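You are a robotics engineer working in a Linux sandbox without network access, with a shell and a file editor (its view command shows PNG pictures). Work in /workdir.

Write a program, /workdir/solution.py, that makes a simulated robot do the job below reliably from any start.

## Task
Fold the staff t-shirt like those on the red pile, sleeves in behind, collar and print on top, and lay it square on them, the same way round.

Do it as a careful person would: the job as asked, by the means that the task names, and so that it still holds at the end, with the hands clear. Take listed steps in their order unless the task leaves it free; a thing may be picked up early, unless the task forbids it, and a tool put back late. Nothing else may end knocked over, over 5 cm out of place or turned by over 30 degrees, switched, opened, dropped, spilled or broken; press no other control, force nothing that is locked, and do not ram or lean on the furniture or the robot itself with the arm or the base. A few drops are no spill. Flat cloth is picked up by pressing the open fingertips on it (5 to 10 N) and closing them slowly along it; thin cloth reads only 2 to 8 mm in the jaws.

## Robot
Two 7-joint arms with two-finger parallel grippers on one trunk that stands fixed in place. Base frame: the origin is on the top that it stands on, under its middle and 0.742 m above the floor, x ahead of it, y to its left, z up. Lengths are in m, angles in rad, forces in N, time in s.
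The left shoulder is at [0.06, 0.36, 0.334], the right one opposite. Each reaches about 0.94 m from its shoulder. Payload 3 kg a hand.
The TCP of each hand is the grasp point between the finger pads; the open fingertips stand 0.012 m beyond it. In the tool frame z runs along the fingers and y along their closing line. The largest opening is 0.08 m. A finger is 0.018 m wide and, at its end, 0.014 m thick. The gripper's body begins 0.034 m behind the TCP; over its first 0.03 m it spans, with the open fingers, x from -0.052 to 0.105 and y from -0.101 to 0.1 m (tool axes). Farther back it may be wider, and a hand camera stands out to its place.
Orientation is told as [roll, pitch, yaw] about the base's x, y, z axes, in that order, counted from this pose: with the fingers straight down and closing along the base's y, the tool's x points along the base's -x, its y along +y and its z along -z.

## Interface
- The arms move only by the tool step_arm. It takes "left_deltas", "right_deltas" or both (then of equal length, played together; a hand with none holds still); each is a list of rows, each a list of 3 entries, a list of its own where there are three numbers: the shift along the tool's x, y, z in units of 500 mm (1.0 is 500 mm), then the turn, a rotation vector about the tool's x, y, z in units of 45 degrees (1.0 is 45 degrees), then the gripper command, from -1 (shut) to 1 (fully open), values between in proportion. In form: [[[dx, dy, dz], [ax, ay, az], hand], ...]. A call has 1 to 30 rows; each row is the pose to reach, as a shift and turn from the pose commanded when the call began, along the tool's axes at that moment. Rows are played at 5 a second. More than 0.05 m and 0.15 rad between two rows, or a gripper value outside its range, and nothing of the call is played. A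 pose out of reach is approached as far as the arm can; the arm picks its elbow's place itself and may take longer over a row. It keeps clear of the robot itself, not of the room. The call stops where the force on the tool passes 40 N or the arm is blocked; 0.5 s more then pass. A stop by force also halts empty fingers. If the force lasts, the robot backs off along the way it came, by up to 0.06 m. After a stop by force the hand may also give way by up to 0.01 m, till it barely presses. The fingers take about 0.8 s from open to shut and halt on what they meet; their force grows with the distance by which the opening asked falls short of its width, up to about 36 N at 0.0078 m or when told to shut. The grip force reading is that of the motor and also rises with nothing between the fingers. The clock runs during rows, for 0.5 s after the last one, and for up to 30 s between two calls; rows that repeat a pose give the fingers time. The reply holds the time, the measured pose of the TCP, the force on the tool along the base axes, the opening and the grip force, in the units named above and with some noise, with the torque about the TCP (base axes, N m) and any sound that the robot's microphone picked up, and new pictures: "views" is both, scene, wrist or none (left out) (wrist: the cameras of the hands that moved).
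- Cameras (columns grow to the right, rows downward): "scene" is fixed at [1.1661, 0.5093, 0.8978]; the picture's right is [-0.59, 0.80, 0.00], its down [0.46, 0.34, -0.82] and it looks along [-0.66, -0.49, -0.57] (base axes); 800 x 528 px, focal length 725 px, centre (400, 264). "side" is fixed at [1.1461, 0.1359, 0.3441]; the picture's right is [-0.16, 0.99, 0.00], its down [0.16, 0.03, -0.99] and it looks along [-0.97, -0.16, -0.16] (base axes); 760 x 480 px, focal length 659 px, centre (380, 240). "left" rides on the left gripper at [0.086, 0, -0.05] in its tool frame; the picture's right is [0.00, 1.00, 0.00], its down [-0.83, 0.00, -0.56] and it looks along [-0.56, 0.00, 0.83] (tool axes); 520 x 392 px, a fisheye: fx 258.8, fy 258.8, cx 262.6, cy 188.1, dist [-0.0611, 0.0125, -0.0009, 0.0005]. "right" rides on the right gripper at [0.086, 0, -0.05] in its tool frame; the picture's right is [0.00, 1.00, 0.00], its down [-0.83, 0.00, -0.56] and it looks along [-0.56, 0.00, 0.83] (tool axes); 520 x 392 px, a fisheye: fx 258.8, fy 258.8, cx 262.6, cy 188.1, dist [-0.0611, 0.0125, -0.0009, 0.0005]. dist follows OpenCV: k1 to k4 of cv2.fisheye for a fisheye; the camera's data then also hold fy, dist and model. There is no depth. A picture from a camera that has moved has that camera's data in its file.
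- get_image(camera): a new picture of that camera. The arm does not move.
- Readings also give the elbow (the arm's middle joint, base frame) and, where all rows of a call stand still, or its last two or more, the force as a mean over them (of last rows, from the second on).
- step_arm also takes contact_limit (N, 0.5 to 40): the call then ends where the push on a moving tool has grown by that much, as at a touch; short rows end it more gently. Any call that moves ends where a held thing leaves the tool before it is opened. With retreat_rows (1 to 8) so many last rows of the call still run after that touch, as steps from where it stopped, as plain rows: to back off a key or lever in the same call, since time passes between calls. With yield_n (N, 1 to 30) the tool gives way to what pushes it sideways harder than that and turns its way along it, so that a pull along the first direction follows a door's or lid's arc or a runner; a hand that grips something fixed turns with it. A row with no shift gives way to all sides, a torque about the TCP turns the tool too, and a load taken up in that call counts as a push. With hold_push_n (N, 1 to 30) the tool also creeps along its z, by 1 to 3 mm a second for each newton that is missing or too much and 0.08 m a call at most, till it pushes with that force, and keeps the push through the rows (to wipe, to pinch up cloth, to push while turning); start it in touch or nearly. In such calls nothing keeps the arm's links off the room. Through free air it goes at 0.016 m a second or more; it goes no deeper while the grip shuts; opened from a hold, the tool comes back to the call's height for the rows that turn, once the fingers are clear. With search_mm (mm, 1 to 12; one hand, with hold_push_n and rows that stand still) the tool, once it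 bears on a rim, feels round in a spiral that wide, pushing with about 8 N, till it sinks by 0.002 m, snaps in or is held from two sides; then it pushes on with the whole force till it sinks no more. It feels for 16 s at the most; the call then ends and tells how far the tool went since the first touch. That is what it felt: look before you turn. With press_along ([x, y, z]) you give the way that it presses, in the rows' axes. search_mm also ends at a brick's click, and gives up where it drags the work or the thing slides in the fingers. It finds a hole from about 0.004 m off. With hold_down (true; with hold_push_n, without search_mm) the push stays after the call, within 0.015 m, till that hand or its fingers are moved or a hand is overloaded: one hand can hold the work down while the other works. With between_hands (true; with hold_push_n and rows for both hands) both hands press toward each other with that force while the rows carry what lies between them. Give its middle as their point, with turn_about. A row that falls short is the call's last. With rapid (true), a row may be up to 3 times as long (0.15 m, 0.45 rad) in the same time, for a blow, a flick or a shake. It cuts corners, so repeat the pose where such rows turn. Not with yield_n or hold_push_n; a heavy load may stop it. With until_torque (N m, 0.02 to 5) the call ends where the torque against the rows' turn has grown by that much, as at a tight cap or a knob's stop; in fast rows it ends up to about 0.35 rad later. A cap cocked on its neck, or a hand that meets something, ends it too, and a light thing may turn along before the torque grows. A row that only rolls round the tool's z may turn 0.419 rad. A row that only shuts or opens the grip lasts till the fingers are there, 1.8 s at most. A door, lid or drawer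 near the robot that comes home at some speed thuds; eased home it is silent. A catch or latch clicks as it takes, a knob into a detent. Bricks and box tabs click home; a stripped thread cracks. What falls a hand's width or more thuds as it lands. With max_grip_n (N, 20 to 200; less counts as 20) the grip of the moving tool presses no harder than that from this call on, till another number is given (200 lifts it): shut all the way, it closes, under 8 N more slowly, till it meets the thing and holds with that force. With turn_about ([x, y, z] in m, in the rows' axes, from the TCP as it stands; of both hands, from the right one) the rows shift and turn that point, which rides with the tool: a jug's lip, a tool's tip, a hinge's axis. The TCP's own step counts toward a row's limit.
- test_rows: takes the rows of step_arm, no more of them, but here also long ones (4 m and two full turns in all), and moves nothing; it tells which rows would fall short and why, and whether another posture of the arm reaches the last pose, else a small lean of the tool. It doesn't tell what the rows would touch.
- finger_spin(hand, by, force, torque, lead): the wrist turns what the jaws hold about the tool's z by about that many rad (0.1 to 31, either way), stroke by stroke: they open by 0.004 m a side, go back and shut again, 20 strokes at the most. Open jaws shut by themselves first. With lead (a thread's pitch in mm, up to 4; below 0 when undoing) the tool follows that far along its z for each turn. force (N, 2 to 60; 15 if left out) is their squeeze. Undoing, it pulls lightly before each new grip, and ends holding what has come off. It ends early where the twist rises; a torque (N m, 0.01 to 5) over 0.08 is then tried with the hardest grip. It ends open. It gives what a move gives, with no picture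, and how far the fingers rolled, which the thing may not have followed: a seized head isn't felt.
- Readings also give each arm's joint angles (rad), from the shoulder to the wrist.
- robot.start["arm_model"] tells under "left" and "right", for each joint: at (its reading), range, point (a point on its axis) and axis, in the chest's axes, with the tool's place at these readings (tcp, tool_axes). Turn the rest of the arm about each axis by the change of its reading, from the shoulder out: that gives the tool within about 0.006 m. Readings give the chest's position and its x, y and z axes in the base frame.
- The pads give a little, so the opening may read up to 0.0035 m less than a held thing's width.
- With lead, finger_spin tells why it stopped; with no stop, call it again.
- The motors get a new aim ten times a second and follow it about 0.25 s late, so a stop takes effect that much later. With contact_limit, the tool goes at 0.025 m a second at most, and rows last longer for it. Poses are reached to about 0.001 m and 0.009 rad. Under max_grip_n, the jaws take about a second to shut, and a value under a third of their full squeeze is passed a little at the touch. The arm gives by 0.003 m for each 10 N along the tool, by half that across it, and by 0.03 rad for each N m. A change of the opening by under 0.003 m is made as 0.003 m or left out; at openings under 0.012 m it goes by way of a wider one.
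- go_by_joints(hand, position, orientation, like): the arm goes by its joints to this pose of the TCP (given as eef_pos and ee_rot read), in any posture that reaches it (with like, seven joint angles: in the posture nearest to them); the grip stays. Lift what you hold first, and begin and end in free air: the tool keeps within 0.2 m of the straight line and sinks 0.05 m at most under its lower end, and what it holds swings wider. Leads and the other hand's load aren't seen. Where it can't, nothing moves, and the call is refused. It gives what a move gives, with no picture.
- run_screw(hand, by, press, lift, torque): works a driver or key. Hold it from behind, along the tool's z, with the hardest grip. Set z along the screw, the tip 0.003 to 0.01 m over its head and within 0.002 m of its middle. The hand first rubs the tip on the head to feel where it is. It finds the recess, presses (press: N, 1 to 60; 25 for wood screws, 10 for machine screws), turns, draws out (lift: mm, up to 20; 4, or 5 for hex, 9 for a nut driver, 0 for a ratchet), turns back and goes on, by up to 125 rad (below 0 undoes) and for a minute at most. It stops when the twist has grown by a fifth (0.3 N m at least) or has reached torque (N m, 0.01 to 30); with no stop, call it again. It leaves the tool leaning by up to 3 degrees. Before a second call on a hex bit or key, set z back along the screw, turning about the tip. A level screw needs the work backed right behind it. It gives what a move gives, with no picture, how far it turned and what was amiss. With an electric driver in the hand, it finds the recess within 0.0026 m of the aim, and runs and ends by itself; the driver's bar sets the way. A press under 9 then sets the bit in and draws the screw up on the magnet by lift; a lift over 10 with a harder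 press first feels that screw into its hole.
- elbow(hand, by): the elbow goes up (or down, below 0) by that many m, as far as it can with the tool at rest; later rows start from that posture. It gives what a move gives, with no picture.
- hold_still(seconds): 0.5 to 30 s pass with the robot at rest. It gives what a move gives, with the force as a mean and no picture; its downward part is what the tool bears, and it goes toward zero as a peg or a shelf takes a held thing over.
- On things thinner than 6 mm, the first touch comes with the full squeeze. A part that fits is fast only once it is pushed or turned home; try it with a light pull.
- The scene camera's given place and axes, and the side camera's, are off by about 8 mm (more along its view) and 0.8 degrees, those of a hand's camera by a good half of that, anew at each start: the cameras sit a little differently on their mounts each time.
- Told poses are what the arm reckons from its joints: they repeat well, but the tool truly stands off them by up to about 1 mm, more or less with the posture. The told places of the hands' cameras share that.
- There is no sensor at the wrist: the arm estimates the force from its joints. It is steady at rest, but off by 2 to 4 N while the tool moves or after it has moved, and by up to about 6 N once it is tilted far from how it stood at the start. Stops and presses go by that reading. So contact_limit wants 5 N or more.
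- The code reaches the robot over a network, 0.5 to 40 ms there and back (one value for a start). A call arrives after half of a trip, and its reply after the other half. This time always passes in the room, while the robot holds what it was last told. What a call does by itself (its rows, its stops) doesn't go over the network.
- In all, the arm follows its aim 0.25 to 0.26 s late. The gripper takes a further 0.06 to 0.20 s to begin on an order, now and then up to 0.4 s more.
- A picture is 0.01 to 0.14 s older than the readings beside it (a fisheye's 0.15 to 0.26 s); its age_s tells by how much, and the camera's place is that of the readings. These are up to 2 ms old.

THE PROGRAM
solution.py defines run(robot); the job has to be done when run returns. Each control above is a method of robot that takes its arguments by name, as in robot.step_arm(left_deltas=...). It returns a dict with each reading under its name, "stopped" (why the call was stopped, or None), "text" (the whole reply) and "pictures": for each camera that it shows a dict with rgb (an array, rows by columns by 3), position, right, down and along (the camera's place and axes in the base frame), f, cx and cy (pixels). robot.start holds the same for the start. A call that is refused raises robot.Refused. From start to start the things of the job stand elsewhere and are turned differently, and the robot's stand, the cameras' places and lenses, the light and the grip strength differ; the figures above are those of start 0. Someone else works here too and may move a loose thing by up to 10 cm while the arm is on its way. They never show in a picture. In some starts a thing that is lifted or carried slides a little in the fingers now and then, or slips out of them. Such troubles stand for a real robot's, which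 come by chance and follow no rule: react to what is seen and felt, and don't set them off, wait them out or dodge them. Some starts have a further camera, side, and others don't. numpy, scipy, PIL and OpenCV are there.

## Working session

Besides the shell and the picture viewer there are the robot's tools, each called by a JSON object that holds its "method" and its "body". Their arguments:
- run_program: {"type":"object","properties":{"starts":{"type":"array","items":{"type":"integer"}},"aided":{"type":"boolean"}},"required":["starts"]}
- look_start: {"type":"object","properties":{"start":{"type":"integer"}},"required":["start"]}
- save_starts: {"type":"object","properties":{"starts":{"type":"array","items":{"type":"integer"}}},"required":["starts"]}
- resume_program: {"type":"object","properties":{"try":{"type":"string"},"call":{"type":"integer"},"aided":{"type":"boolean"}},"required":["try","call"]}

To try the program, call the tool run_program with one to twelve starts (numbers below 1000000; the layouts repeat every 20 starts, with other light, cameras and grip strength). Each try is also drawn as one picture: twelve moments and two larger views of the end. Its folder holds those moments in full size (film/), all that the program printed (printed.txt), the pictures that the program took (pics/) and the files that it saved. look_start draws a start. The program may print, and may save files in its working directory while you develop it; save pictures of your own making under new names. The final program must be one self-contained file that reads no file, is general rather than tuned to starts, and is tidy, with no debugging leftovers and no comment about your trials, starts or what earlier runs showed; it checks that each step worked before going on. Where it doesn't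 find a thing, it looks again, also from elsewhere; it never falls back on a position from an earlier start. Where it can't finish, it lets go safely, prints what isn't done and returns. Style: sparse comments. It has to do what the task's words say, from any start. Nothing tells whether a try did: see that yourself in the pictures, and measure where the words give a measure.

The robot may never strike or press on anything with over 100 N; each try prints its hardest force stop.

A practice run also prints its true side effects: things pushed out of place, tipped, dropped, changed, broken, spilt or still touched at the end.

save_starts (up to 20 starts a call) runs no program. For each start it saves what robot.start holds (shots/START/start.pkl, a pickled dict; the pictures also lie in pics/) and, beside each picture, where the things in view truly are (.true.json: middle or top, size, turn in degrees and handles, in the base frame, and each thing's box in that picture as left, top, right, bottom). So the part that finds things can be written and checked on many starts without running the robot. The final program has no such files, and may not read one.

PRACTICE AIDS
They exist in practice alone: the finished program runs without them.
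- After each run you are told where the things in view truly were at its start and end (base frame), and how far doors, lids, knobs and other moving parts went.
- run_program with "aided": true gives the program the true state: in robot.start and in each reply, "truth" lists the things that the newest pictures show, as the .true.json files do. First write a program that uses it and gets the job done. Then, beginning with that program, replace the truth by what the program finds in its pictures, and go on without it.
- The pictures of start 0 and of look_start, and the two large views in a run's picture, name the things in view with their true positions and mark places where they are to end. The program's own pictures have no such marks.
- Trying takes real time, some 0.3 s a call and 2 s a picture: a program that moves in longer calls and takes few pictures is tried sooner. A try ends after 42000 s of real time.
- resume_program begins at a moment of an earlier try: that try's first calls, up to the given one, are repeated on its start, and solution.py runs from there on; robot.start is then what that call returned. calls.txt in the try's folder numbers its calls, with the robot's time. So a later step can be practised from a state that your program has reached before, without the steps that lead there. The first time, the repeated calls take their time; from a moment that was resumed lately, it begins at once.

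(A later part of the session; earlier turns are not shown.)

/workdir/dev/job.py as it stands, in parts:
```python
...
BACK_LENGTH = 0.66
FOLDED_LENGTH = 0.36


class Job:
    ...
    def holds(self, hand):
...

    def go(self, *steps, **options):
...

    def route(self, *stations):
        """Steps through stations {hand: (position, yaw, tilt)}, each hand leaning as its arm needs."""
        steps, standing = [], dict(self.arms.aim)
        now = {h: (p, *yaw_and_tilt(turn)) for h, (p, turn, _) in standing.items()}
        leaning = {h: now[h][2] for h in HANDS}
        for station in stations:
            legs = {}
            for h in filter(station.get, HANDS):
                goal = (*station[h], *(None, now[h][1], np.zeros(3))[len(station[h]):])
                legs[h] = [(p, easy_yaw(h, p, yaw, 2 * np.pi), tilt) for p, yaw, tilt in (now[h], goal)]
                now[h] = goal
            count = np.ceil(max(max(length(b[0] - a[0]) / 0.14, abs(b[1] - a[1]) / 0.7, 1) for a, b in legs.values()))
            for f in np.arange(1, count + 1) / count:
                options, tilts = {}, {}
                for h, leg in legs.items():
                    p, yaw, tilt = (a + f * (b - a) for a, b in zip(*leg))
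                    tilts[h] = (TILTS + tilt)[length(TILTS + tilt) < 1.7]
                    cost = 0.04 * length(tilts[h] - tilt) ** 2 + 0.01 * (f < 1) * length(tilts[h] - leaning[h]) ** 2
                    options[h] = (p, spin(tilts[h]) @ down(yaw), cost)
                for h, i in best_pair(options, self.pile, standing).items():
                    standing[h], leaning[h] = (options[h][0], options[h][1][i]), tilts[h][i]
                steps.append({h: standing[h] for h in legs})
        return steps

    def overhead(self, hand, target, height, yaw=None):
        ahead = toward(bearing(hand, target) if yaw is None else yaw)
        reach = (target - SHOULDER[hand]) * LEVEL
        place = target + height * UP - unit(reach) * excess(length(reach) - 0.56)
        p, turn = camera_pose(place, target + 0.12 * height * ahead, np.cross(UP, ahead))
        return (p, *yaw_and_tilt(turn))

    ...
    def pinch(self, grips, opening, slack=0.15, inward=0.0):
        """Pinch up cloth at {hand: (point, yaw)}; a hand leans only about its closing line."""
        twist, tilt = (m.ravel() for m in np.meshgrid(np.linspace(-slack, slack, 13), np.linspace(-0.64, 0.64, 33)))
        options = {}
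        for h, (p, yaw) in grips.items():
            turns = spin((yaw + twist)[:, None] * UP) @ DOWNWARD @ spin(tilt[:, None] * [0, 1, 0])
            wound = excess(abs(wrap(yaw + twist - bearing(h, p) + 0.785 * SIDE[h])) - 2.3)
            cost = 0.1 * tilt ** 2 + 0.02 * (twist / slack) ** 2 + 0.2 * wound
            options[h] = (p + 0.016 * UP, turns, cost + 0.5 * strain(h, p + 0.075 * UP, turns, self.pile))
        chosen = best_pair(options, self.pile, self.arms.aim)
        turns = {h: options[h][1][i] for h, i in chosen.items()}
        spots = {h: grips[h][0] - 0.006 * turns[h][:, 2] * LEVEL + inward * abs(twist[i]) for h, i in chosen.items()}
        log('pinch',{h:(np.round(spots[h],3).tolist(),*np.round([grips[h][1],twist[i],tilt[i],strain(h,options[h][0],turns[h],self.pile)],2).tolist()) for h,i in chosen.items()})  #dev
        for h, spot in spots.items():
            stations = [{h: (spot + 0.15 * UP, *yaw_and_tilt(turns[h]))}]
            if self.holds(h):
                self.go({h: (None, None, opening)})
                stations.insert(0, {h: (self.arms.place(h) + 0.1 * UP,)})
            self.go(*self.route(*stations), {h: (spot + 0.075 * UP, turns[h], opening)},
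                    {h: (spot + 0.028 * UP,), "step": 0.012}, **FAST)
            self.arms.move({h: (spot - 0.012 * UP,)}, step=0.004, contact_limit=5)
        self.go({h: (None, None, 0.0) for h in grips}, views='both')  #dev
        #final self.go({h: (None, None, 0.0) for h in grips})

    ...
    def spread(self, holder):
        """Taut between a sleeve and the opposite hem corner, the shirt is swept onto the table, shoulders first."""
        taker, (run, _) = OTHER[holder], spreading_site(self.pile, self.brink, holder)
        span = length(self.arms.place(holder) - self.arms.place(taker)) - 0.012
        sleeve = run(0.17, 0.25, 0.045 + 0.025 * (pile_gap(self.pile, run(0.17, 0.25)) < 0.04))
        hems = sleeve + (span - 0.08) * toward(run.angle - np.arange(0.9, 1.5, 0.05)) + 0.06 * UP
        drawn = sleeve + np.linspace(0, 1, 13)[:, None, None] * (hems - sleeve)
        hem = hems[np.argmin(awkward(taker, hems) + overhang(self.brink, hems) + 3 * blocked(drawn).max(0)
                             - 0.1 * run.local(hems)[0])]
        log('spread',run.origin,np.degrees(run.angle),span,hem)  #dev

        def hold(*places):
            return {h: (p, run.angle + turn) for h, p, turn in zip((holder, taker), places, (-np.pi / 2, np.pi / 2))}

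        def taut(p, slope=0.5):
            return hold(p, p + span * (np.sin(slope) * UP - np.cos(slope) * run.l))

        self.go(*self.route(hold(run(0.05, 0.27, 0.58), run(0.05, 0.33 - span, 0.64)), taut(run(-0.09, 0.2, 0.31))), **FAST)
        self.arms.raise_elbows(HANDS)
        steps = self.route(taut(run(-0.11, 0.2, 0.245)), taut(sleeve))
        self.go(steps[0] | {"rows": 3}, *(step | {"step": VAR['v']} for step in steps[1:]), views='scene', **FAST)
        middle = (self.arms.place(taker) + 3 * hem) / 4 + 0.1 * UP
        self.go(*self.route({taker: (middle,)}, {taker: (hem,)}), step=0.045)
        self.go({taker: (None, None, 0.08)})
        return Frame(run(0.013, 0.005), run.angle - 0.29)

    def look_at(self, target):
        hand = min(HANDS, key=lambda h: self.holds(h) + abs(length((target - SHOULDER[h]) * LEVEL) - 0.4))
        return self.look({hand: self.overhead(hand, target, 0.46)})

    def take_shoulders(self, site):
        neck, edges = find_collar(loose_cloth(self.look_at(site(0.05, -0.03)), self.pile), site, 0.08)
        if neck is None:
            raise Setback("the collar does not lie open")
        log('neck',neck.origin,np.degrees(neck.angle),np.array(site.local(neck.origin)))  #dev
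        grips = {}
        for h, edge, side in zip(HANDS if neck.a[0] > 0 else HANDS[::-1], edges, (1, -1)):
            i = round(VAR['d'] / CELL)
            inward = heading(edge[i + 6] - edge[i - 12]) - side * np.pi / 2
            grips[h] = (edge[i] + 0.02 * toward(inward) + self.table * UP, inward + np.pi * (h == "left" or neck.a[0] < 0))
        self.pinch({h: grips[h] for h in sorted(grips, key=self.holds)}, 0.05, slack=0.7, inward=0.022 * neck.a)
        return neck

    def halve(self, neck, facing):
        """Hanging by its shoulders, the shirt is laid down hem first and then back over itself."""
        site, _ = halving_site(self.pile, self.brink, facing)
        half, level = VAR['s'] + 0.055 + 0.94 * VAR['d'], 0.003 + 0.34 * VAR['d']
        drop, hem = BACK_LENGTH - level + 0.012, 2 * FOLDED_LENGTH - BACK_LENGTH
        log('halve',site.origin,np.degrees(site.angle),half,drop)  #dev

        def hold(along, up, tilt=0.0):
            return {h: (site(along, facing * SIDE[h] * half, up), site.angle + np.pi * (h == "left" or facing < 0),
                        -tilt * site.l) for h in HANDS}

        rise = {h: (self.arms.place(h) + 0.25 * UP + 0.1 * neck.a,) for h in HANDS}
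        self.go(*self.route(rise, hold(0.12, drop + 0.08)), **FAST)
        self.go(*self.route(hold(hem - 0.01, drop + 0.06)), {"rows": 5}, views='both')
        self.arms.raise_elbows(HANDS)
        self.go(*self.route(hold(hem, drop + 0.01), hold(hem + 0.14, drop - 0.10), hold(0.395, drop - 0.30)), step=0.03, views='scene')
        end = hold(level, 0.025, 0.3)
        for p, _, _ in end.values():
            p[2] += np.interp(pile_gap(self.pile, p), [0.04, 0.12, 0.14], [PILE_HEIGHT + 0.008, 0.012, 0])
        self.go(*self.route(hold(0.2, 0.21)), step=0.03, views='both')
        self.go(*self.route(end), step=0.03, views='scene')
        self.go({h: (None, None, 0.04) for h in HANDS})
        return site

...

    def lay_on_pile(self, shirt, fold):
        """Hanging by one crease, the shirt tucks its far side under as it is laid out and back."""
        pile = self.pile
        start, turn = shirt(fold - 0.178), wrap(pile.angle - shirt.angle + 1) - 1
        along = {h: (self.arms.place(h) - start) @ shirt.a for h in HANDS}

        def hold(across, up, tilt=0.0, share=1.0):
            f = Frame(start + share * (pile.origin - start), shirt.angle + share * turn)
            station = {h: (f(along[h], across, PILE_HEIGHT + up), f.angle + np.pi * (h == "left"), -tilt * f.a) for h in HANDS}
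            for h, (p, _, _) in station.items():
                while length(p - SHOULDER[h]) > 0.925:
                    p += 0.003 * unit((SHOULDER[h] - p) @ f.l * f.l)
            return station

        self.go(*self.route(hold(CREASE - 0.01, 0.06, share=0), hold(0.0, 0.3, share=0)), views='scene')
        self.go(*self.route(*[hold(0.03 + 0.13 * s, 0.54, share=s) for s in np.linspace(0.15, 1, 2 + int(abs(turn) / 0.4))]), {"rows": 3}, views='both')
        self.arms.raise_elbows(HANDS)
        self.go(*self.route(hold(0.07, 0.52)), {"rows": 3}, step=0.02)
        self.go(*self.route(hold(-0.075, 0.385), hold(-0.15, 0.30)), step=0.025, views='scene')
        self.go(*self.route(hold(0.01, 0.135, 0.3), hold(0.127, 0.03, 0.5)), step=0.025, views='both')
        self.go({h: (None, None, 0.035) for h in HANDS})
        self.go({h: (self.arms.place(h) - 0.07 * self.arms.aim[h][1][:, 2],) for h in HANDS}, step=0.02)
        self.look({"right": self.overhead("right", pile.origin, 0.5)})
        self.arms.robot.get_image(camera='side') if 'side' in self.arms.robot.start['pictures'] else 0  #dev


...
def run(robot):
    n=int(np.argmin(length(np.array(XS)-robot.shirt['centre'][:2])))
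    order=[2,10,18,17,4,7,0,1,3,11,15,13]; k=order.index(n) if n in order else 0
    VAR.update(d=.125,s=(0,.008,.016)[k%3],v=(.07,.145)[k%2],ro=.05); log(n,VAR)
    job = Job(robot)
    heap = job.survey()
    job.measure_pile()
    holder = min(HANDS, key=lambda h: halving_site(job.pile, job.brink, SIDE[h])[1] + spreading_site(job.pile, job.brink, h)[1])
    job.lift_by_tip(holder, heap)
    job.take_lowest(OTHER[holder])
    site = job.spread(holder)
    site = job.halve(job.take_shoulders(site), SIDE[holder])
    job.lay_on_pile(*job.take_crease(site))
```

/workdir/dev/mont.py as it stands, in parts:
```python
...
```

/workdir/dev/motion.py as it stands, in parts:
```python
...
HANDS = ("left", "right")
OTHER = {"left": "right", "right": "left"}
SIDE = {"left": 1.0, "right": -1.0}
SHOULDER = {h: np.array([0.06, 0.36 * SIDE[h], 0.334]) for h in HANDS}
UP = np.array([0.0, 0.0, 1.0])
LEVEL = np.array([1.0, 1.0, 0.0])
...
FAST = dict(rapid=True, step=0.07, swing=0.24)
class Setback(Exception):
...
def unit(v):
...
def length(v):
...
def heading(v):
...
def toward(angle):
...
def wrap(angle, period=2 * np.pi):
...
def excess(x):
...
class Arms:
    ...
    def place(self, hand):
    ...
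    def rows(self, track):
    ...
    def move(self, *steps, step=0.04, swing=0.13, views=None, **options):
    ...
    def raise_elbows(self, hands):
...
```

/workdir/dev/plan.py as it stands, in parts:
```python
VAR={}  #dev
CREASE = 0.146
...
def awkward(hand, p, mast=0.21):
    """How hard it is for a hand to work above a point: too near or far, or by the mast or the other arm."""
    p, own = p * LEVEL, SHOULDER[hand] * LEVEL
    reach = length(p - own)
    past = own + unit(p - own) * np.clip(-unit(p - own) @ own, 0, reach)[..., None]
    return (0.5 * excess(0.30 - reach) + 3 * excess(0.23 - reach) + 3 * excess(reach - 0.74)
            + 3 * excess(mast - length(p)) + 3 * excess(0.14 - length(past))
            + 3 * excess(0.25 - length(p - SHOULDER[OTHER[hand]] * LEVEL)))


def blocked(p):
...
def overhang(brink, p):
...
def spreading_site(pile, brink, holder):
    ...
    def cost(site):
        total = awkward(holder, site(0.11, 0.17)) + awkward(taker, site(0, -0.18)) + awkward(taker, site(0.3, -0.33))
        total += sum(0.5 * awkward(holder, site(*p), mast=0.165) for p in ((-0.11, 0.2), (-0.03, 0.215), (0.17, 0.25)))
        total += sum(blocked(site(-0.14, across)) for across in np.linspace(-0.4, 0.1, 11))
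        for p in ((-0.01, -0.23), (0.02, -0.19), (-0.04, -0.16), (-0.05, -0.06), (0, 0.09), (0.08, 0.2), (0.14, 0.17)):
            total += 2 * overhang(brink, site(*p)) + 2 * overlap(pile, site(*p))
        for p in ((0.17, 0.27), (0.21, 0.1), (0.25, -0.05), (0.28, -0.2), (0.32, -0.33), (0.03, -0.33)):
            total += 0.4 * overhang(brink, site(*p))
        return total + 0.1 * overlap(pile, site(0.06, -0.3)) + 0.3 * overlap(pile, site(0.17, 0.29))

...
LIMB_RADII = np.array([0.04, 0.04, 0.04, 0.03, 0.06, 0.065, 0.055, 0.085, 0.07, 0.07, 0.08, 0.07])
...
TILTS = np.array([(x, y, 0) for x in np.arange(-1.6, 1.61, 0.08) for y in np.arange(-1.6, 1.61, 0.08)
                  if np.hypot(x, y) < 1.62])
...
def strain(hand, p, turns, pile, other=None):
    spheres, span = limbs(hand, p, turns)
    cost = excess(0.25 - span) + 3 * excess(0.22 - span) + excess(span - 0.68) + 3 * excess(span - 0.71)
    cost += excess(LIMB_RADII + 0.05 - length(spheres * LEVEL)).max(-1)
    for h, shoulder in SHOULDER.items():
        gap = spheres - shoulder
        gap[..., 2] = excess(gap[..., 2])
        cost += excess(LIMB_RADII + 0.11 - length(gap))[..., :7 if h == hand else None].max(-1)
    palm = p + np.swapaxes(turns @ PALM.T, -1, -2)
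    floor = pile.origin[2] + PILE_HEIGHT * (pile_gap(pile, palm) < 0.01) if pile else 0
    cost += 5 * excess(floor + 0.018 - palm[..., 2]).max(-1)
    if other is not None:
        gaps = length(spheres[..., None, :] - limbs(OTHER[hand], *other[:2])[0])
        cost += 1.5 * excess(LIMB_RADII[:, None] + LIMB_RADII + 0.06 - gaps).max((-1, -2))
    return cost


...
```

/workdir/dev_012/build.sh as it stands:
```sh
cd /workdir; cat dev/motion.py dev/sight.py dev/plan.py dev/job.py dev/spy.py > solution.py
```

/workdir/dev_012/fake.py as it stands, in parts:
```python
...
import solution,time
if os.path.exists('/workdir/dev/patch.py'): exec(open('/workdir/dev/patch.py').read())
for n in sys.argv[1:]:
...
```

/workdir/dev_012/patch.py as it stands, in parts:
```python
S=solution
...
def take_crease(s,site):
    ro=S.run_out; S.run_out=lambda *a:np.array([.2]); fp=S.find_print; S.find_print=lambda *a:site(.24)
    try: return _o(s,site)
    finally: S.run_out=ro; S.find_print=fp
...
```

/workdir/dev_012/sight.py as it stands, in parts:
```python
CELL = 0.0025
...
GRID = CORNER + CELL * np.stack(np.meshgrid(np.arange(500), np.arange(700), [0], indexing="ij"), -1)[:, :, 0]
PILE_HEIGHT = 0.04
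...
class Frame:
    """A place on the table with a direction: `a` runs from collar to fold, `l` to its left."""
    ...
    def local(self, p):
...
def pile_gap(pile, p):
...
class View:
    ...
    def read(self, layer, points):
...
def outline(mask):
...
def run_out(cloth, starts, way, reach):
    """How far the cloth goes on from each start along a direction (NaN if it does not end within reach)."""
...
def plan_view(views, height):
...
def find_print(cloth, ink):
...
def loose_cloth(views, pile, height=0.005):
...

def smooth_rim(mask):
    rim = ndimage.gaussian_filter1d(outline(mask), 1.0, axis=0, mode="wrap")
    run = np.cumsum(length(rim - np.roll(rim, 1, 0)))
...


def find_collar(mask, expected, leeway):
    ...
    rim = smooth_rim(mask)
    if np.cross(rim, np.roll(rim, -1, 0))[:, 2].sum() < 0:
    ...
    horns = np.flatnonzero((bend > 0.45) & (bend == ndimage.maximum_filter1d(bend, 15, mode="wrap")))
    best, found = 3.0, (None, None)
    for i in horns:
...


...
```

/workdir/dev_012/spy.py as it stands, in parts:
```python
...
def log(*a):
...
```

```bash
cd /workdir && python3 - <<'EOF'
import re,ast,glob,numpy as np
for s in (0,11,13,1,18,2,17,4,7,10,3):
    L=open(f'runs/014_start{s}/log.txt').read(); m=re.search(r'\nspread (\[.*?\]) (\S+) (\S+)',L); o=np.array(eval(m[1])); a=np.radians(float(m[2]))
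    def loc(p):
        d=np.array(p[:2])-o[:2]; return '(%.0f,%.0f,%.0f)'%(100*d@[np.cos(a),np.sin(a)],100*d@[-np.sin(a),np.cos(a)],100*p[2])
    print('==',s,m[3]); k=0; rows=[]
    for l in L.split('\n'):
        if l.startswith('# '): cur=l
        elif l.startswith('   truth') and 'cur' in dir() and cur.split()[2] in('spread','take_lowest'):
            t=ast.literal_eval(l[9:]); rows.append(' '.join([cur.split()[1],cur.split()[4],*[h+loc(eval(p)) for h,p in re.findall(r'([lr])(\[.*?\]) w',cur)],*[n+loc(c) for n,c in zip(('H0','H1','S2','S3'),t['own_corners'])],'N'+loc(t['neck'])]))
    print(*rows[2:4],sep='\n')
EOF
python3 dev/mont.py 4 300 $(python3 dev/pick.py 014 '^spread' 0 scene 0 11 13 1 18 2 17 4 7 10 3)
```

```text
== 0 0.7288
15 51.2 l(-9,-44,66) r(-9,20,31) H0(-9,-48,64) H1(-11,-35,25) S2(-9,21,30) S3(-12,-43,18) N(-10,-7,12)
17 56.1 l(17,-39,39) r(17,25,4) H0(17,-42,36) H1(15,-30,0) S2(17,26,4) S3(0,-37,0) N(-0,-0,0)
== 11 0.736
15 47.1 l(-9,-45,66) r(-9,20,30) H0(-9,-48,66) H1(-12,-35,24) S2(-9,22,30) S3(-14,-43,17) N(-11,-7,11)
17 51.3 l(17,-40,39) r(17,25,4) H0(17,-43,39) H1(14,-30,-0) S2(17,27,3) S3(2,-35,-0) N(0,-0,-0)
== 13 0.7147
15 50.7 l(-9,-43,64) r(-9,20,30) H0(-8,-46,64) H1(-10,-34,23) S2(-9,21,30) S3(-12,-42,15) N(-9,-6,10)
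16 54.3 l(17,-38,38) r(17,25,3) H0(17,-41,37) H1(18,-30,-1) S2(17,26,3) S3(-2,-34,-1) N(-2,1,-1)
== 1 0.717
15 53.4 l(-9,-43,65) r(-9,20,30) H0(-9,-46,62) H1(-10,-34,25) S2(-9,21,30) S3(-12,-42,16) N(-8,-7,11)
16 55.5 l(17,-38,38) r(17,25,4) H0(17,-41,36) H1(17,-27,0) S2(17,26,4) S3(0,-34,-0) N(4,0,-0)
== 18 0.6841
15 45.5 l(-9,20,30) r(-9,-40,63) H0(-8,-43,62) H1(-7,-33,20) S2(-9,21,29) S3(-8,-38,12) N(-7,-4,9)
16 48.7 l(17,25,4) r(17,-35,36) H0(18,-38,35) H1(2,-25,4) S2(17,26,2) S3(-9,-33,-0) N(-4,4,-0)
== 2 0.6899
15 44.9 l(-9,20,31) r(-9,-41,64) H0(-9,-43,61) H1(-7,-35,22) S2(-9,22,30) S3(-7,-40,15) N(-8,-6,10)
17 49.6 l(17,25,4) r(17,-35,37) H0(17,-38,34) H1(3,-28,4) S2(17,27,3) S3(-6,-35,0) N(-3,1,0)
== 17 0.6894
16 49.9 l(-9,20,31) r(-9,-41,64) H0(-9,-44,64) H1(-11,-34,23) S2(-9,22,30) S3(-14,-41,14) N(-11,-6,9)
19 56.0 l(17,25,4) r(17,-36,37) H0(17,-39,38) H1(6,-27,4) S2(17,27,4) S3(-10,-33,-1) N(-3,2,-0)
== 4 0.6883
15 47.1 l(-9,20,30) r(-9,-40,64) H0(-9,-43,64) H1(-7,-34,23) S2(-8,22,31) S3(-9,-39,13) N(-6,-6,9)
17 51.6 l(17,25,4) r(17,-36,37) H0(17,-38,37) H1(5,-27,5) S2(18,26,4) S3(-10,-33,-0) N(-1,3,-0)
== 7 0.7082
15 46.9 l(-9,20,31) r(-9,-42,65) H0(-8,-45,64) H1(-11,-35,24) S2(-8,22,30) S3(-12,-43,17) N(-12,-8,9)
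16 48.7 l(17,25,4) r(17,-37,38) H0(18,-40,38) H1(5,-26,3) S2(17,27,4) S3(-7,-35,-0) N(-3,-0,-0)
== 10 0.6931
15 46.8 l(-9,20,30) r(-9,-41,64) H0(-8,-44,61) H1(-7,-35,21) S2(-9,21,29) S3(-6,-41,16) N(-6,-6,10)
17 51.5 l(17,25,4) r(17,-36,37) H0(17,-39,34) H1(-0,-25,3) S2(17,26,3) S3(-6,-33,-0) N(2,1,-0)
== 3 0.6838
15 43.4 l(-9,20,30) r(-9,-40,63) H0(-8,-42,63) H1(-11,-34,19) S2(-8,21,30) S3(-14,-41,13) N(-10,-4,9)
17 48.3 l(17,25,4) r(17,-35,36) H0(18,-37,36) H1(7,-28,-0) S2(18,27,4) S3(-8,-34,-0) N(2,2,-0)
```

View /workdir/v/a.jpg

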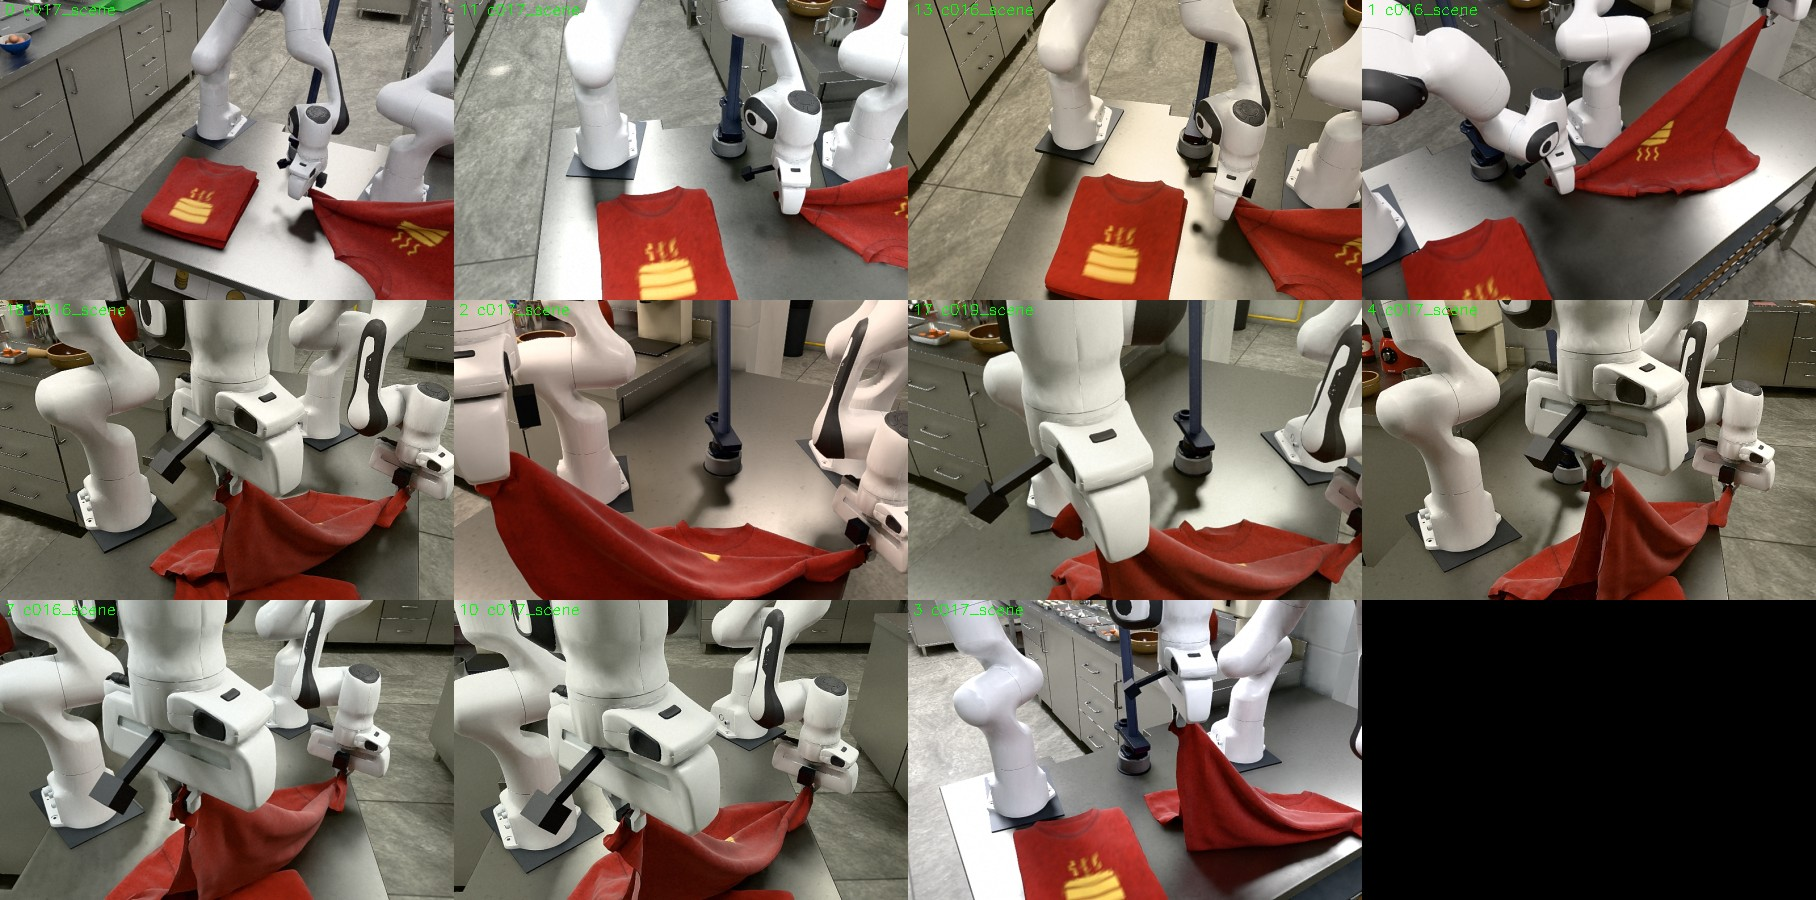

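```bash
cd /workdir && for d in runs/012_start{4,5,8,12,14,15,17} runs/014_start{2,3,4,7,17,18}; do echo $d $(grep 'take_crease/pinch' $d/log.txt | tail -1 | grep -o ' w[0-9.]*') '|' $(grep ' lay_on_pile t' $d/log.txt | sed -n 2p | grep -o ' w[0-9.]*') '| touch' $(grep 'take_crease/pinch.*changed' $d/log.txt | grep -o '[lr]\[[^]]*\]' | sed 's/\[.*, /:/') $(grep '^halve' $d/log.txt | cut -d' ' -f4); done; grep -v 'truth\|state' runs/014_start17/log.txt | cut -c1-110 | grep '^#' | awk '{print $2,$3,$5}' | tr '\n' ';'
```

```text
runs/012_start4 w0.0043 w0.0076 | w0.0043 w0.0072 | touch r:0.018] l:0.016] -0.005]
runs/012_start5 w0.0045 w0.0077 | w0.0043 w0.0075 | touch r:0.011] l:0.01] -0.0084]
runs/012_start8 w0.0046 w0.0056 | w0.0046 w0.0053 | touch r:0.013] l:0.013] -0.0107]
runs/012_start12 w0.006 w0.0064 | w0.006 w0.0064 | touch r:0.012] l:0.013] -0.0075]
runs/012_start14 w0.0039 w0.0045 | w0.0039 w0.0045 | touch r:0.014] l:0.015] -0.0067]
runs/012_start15 w0.0046 w0.007 | w0.0043 w0.0067 | touch r:0.01] l:0.012] -0.0078]
runs/012_start17 w0.006 w0.0049 | w0.0047 w0.0049 | touch r:0.012] l:0.013] -0.0086]
runs/014_start2 w0.0039 w0.0053 | w0.0039 w0.0052 | touch r:0.017] l:0.016] -0.0032]
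runs/014_start3 w0.0049 w0.0072 | w0.0049 w0.0068 | touch r:0.012] l:0.012] -0.0075]
runs/014_start4 w0.0043 w0.004 | w0.0043 w0.004 | touch r:0.014] l:0.016] -0.0043]
runs/014_start7 w0.0045 w0.0059 | w0.0039 w0.0059 | touch r:0.016] l:0.015] -0.0019]
runs/014_start17 w0.0049 w0.0044 | w0.0049 w0.0044 | touch r:0.008] l:0.01] -0.0047]
runs/014_start18 w0.0054 w0.0046 | w0.0051 w0.0046 | touch r:0.011] l:0.012] -0.0083]
1 look/photograph 2.7;2 look/raise_elbows 5.8;3 look/photograph 9.2;4 look/photograph 13.3;5 look/photograph 17.5;6 look/photograph 21.3;7 lift_by_tip/pinch 25.0;8 lift_by_tip/pinch 26.5;9 lift_by_tip/pinch 29.1;10 lift_by_tip/hang 35.4;11 take_lowest/photograph 37.9;12 take_lowest/photograph 39.9;13 take_lowest/photograph 41.6;14 take_lowest 43.6;15 take_lowest 45.4;16 spread 49.9;17 spread/raise_elbows 51.6;18 spread/raise_elbows 52.9;19 spread 56.0;20 spread 57.9;21 spread 59.2;22 look/photograph 62.5;23 take_shoulders/pinch 65.7;24 take_shoulders/pinch 67.3;25 take_shoulders/pinch 68.4;26 take_shoulders/pinch 73.0;27 take_shoulders/pinch 74.8;28 take_shoulders/pinch 77.3;29 halve 80.9;30 halve 82.8;31 halve 87.2;32 halve 89.4;33 halve 92.0;34 halve 93.2;35 look/photograph 97.7;36 take_crease/pinch 101.1;37 take_crease/pinch 102.8;38 take_crease/pinch 106.5;39 take_crease/pinch 108.1;40 take_crease/pinch 113.6;41 lay_on_pile 116.5;42 lay_on_pile 120.1;43 lay_on_pile 122.3;44 lay_on_pile 125.5;45 lay_on_pile 130.0;46 lay_on_pile 131.2;47 lay_on_pile 132.5;48 look/photograph 136.6;49 look/raise_elbows 138.3;50 lay_on_pile ['taken'];
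```

```bash
cd /workdir && cp -r dev dev_014 && python3 - <<'EOF'
import re
def sub(path,a,b):
    s=open(path).read(); assert s.count(a)==1,(path,a,s.count(a)); open(path,'w').write(s.replace(a,b))
def between(path,a,b,new):
    s=open(path).read(); i=s.index(a); j=s.index(b,i); open(path,'w').write(s[:i]+new+s[j:])
P='dev/plan.py'; J='dev/job.py'; S='dev/sight.py'
sub(P,"            + 3 * excess(0.25 - length(p - SHOULDER[OTHER[hand]] * LEVEL)))\n",
"""            + 0.3 * excess(0.31 - across) + 3 * excess(0.25 - across))


def kept_clear(hand, p):
    for centre, room in ((0, 0.2), (SHOULDER[hand], 0.26), (SHOULDER[OTHER[hand]], 0.31)):
        away = (p - centre) * LEVEL
        p = p + unit(away) * excess(room - length(away))
    return p
""")
sub(P,"    reach = length(p - own)\n","    reach, across = length(p - own), length(p - SHOULDER[OTHER[hand]] * LEVEL)\n")
sub(P,"    palm = p + np.swapaxes","    cost += excess(LIMB_RADII + 0.165 - length(spheres - SHOULDER[OTHER[hand]] * [1, 0.86, 1])).max(-1)\n    palm = p + np.swapaxes")
sub(P,"        cost += 1.5 * excess(LIMB_RADII[:, None] + LIMB_RADII + 0.06 - gaps).max((-1, -2))\n",
"        gap = (gaps - LIMB_RADII[:, None] - LIMB_RADII).min((-1, -2))\n        cost += 0.5 * excess(0.085 - gap) + 2 * excess(0.065 - gap)\n")
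sub(P,"awkward(holder, site(0.11, 0.17))","awkward(holder, site(0.12, 0.165))")

between(S,"def smooth_rim","    best, found = 3.0",'''def rim_and_horns(mask):
    """The outline, anticlockwise in even steps, and the indices of its sharp outward corners."""
    rim = ndimage.gaussian_filter1d(outline(mask), 1.0, axis=0, mode="wrap")
    if np.cross(rim, np.roll(rim, -1, 0))[:, 2].sum() < 0:
        rim = rim[::-1]
    run = np.cumsum(length(rim - np.roll(rim, 1, 0)))
    rim = np.stack([np.interp(np.arange(0, run[-1], CELL), run, c, period=run[-1]) for c in rim.T], 1)
    before, after = unit(rim - np.roll(rim, 7, 0)), unit(np.roll(rim, -7, 0) - rim)
    bend = np.arctan2(np.cross(before, after)[:, 2], np.sum(before * after, 1))
    return rim, np.flatnonzero((bend > 0.35) & (bend == ndimage.maximum_filter1d(bend, 15, mode="wrap")))


def find_collar(mask, expected, leeway):
    """The neck's frame and the shoulders' edges, left then right: two horns on the outline with a hollow between."""
    rim, horns = rim_and_horns(mask)
''')

sub(J,"FOLDED_LENGTH = 0.36\n","FOLDED_LENGTH = 0.342\nDIAGONAL = 0.732\n")
sub(J,"                    tilts[h] = (TILTS + tilt)[","                    p = p if f == 1 or self.holds(h) else kept_clear(h, p)\n                    tilts[h] = (TILTS + tilt)[")
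sub(J,"place = target + height * UP - unit(reach) * excess(length(reach) - 0.56)","place = kept_clear(hand, target + height * UP - unit(reach) * excess(length(reach) - 0.56))")
sub(J,"stations = [{h: (spot + 0.15 * UP, *yaw","stations = [{h: (kept_clear(h, spot + 0.15 * UP), *yaw")
between(J,"        span = length(self.arms.place(holder)","    def look_at",'''        sleeve = run(0.17, 0.25, 0.04 + 0.03 * (pile_gap(self.pile, run(0.17, 0.25)) < 0.04))
        rays = sleeve + np.linspace(0, DIAGONAL - 0.02, 25)[:, None, None] * toward(run.angle - np.arange(VAR['beta'], 1.6, 0.03))
        ray = rays[:, np.argmin(3 * excess(blocked(rays).max(0) - 0.02) + 0.3 * awkward(taker, rays[-1])
                                - 0.2 * run.local(rays[-1])[0])]
        rest = ray[16:][np.argmin(awkward(taker, ray[16:]) + overhang(self.brink, ray[16:]) + 0.05 * run.local(ray[16:])[1])]
        log('spread',run.origin,np.degrees(run.angle),length(self.arms.place(holder) - self.arms.place(taker)),np.array(run.local(ray[-1])),np.array(run.local(rest)))  #dev

        def hold(*places):
            return {h: (p, run.angle + turn) for h, p, turn in zip((holder, taker), places, (-np.pi / 2, np.pi / 2))}

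        def taut(p, slope=0.5):
            return hold(p, p + DIAGONAL * (np.sin(slope) * UP - np.cos(slope) * run.l))

        self.go(*self.route(hold(run(0.05, 0.27, 0.58), run(0.05, -0.39, 0.64)), taut(run(-0.09, 0.2, 0.31))), **FAST)
        self.arms.raise_elbows(HANDS)
        steps = self.route(taut(run(-0.11, 0.2, 0.235)), taut(sleeve))
        self.go(steps[0] | {"rows": 3}, *steps[1:], views='scene', **FAST)
        self.go(*self.route({taker: (ray[-3] + 0.27 * UP,)}, {taker: (ray[-1] + 0.1 * UP,)},
                            {taker: (0.95 * rest + 0.05 * sleeve + 0.065 * UP,)}), step=0.045)
        self.go({taker: (None, None, 0.08)})
        return Frame(run(0.013, 0.005), run.angle - 0.33)

''')
sub(J,"edge[i] + 0.02 * toward(inward)","edge[i] + 0.018 * toward(inward)")
sub(J,"sorted(grips, key=self.holds)}, 0.05,","sorted(grips, key=self.holds)}, VAR['o'],")
between(J,"        half, level = VAR['s']","    def lay_on_pile",'''        half, level = 0.07 + 0.906 * VAR['d'] - 0.46 * VAR['o'], 0.42 * VAR['d']
        drop, hem = BACK_LENGTH - level + 0.012, 2 * FOLDED_LENGTH - BACK_LENGTH
        log('halve',site.origin,np.degrees(site.angle),half,drop)  #dev

        def hold(along, up, tilt=0.0, s=0.0, toe=0.0):
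            return {h: (site(along, facing * SIDE[h] * (half + s), up),
                        site.angle + np.pi * (h == "left" or facing < 0) - facing * SIDE[h] * toe, tilt * site.l) for h in HANDS}

        hanging = hold(0.12, drop + 0.08)
        rise = {h: (kept_clear(h, 0.8 * self.arms.place(h) + 0.2 * hanging[h][0] + 0.1 * UP),) for h in HANDS}
        self.go(*self.route(rise, hanging), **FAST)
        for test in ((0,-.02),(0,-.01),(0,0),(0,.01),(0,0,.44),(0,0,-.44),(.45,0)):  #dev
            log('test',test); self.arms.move(*self.route(hold(0.12,drop+.08,*test)),{"rows":5})  #dev
        self.go(*self.route(hold(hem - 0.01, drop + 0.06, VAR['p'])), {"rows": 5}, views='both')
        self.arms.raise_elbows(HANDS)
        self.go(*self.route(hold(hem, drop + 0.01, VAR['p']), hold(hem + 0.14, drop - 0.10, VAR['p']), hold(0.375, drop - 0.305)), step=0.03, views='scene')
        end = hold(level, 0.025)
        for p, _, _ in end.values():
            p[2] += np.interp(pile_gap(self.pile, p), [0.04, 0.12, 0.14], [PILE_HEIGHT + 0.008, 0.012, 0])
        self.go(*self.route(hold(0.19, 0.205), {h: (p + 0.02 * site.a + 0.04 * UP,) for h, (p, _, _) in end.items()}, end), step=0.03, views='scene')
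        self.go({h: (None, None, 0.04) for h in HANDS})
        return site

    def take_crease(self, site):
        views = self.look_at(site(0.17, 0.03))
        cloth, ink = plan_view(views, self.table + 0.012)
        middle = find_print(cloth, ink * (length((GRID - site(0.24)) * LEVEL) < 0.11))
        if middle is None:
            raise Setback("the print is not on top")
        rim, horns = rim_and_horns(loose_cloth(views, self.pile))
        horn = min(rim[horns], key=lambda p: length(p - site(-0.016, 0.0775)))
        log('horn',np.array(site.local(horn)),np.array(site.local(middle)))  #dev
        if length(horn - site(-0.016, 0.0775)) > 0.045:
            horn = site(-0.016, 0.0775)
        angle = heading(middle - horn) + np.arcsin(0.0775 / length(middle - horn))
        shirt = Frame(Frame(horn * LEVEL, angle)(0.016, -0.0775, self.table), angle)
        fold = 0.15 + np.nanmedian(run_out(cloth, shirt(0.15, CREASE + np.linspace(-0.02, 0.02, 5)), shirt.a, 0.28))
        log('crease',shirt.origin,np.degrees(wrap(shirt.angle-site.angle)),np.array(site.local(shirt.origin)),fold,0.15+run_out(cloth, shirt(0.15, [-.14,0,.14]), shirt.a, 0.28),shirt.local(middle)[0])  #dev
        near = np.clip(2 * fold - BACK_LENGTH + 0.035, 0.05, 0.08)
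        self.pinch({"right": (shirt(near, CREASE), shirt.angle), "left": (shirt(fold - 0.03, CREASE), shirt.angle + np.pi)}, VAR['ro'])
        return shirt, fold

''')
sub(J,"shirt(fold - 0.178)","shirt(fold - 0.172)")
sub(J,"VAR.update(d=.125,s=(0,.008,.016)[k%3],v=(.07,.145)[k%2],ro=.05)","VAR.update(d=(.125,.145)[k%2],p=(0,.4)[k//2%2],o=(.05,.05,.04)[k%3],beta=1.25,ro=.05)")
sub('dev/patch.py',"fp=S.find_print;","fp=S.find_print; S.rim_and_horns=lambda m:(np.array([site(-.016,.08)]),[0]);")
EOF
sh dev/build.sh; python3 dev/fake.py 2 17 0 3 15 1 2>&1 | cut -c1-200; tail -3 /tmp/fk/log.txt | cut -c1-200; python3 dev/t_plan.py
```

```text
2 128 52 10.8
17 131 52 10.6
0 136 53 12.3
3 135 52 12.2
15 138 53 11.8
1 140 53 12.2
   state ([-0.64, -0.33, -0.18, 2.35, -0.06, 1.12, -1.08], [0.0, 0.0, 0.0]) ([-0.05, -0.24, 0.52, 2.05, 0.08, 1.77, -0.1], [0.0, 0.0, 0.0]) real 0.0
# 58 lay_on_pile t 139.6 ['side']  
   state ([-0.64, -0.33, -0.18, 2.35, -0.06, 1.12, -1.08], [0.0, 0.0, 0.0]) ([-0.05, -0.24, 0.52, 2.05, 0.08, 1.77, -0.1], [0.0, 0.0, 0.0]) real 0.0
0 (1, [0.22, 0.04], 5, 0.26) (-1, [0.55, 0.26], 170, 0.2) spread [0.42 0.36] 185 0.01 0.04 1.2
1 (1, [0.19, 0.12], -10, 0.19) (-1, [0.56, 0.25], 170, 0.11) spread [0.42 0.36] 185 0.0 0.02 1.2
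2 (1, [0.29, -0.25], 45, 0.22) (-1, [0.53, 0.09], 200, 0.45) spread [ 0.29 -0.1 ] 10 0.08 0.09 1.2
3 (1, [0.22, 0.0], 10, 0.09) (-1, [0.58, 0.17], 165, 0.18) spread [0.42 0.36] 185 0.0 0.04 1.2
4 (1, [0.25, -0.27], 35, 0.25) (-1, [0.53, 0.05], 195, 0.45) spread [ 0.28 -0.08] 10 0.1 0.1 1.2
5 (1, [0.3, -0.22], 45, 0.05) (-1, [0.56, -0.11], 155, 0.13) spread [ 0.31 -0.1 ] 15 0.02 0.09 1.2
6 (1, [0.25, -0.01], 45, 0.26) (-1, [0.56, 0.21], 165, 0.23) spread [0.42 0.36] 185 0.01 0.06 1.2
7 (1, [0.32, -0.2], 50, 0.06) (-1, [0.55, -0.04], 165, 0.15) spread [ 0.31 -0.09] 15 0.01 0.09 1.2
8 (1, [0.2, -0.05], 25, 0.07) (-1, [0.56, 0.25], 170, 0.14) spread [0.42 0.36] 185 0.0 0.02 1.2
9 (1, [0.2, 0.1], -10, 0.1) (-1, [0.58, 0.22], 170, 0.06) spread [0.44 0.29] 170 0.0 0.02 1.2
10 (1, [0.3, -0.23], 50, 0.17) (-1, [0.53, -0.05], 165, 0.28) spread [ 0.28 -0.05] 15 0.07 0.09 1.2
11 (1, [0.21, 0.08], -5, 0.21) (-1, [0.56, 0.25], 170, 0.17) spread [0.42 0.36] 185 0.01 0.04 1.2
12 (1, [0.31, -0.19], 50, 0.22) (-1, [0.41, 0.16], 205, 0.44) spread [ 0.29 -0.1 ] 10 0.06 0.09 1.2
13 (1, [0.21, 0.2], -10, 0.33) (-1, [0.56, 0.3], 175, 0.18) spread [0.42 0.36] 185 0.0 0.03 1.2
14 (1, [0.25, -0.18], 30, 0.21) (-1, [0.54, 0.09], 200, 0.3) spread [ 0.27 -0.04] 15 0.06 0.09 1.2
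15 (1, [0.18, 0.09], -10, 0.34) (-1, [0.56, 0.21], 165, 0.24) spread [0.42 0.36] 185 0.01 0.07 1.2
16 (1, [0.29, -0.19], 40, 0.24) (-1, [0.54, 0.13], 205, 0.35) spread [ 0.29 -0.1 ] 10 0.07 0.09 1.2
17 (1, [0.28, -0.23], 50, 0.2) (-1, [0.53, -0.06], 165, 0.32) spread [ 0.28 -0.05] 15 0.08 0.09 1.2
18 (1, [0.23, -0.1], 25, 0.04) (-1, [0.55, 0.13], 205, 0.09) spread [ 0.31 -0.03] 0 0.05 0.1 1.2
19 (1, [0.27, 0.18], -10, 0.04) (-1, [0.61, 0.21], 165, 0.02) spread [0.47 0.3 ] 165 0.0 0.0 1.2
```

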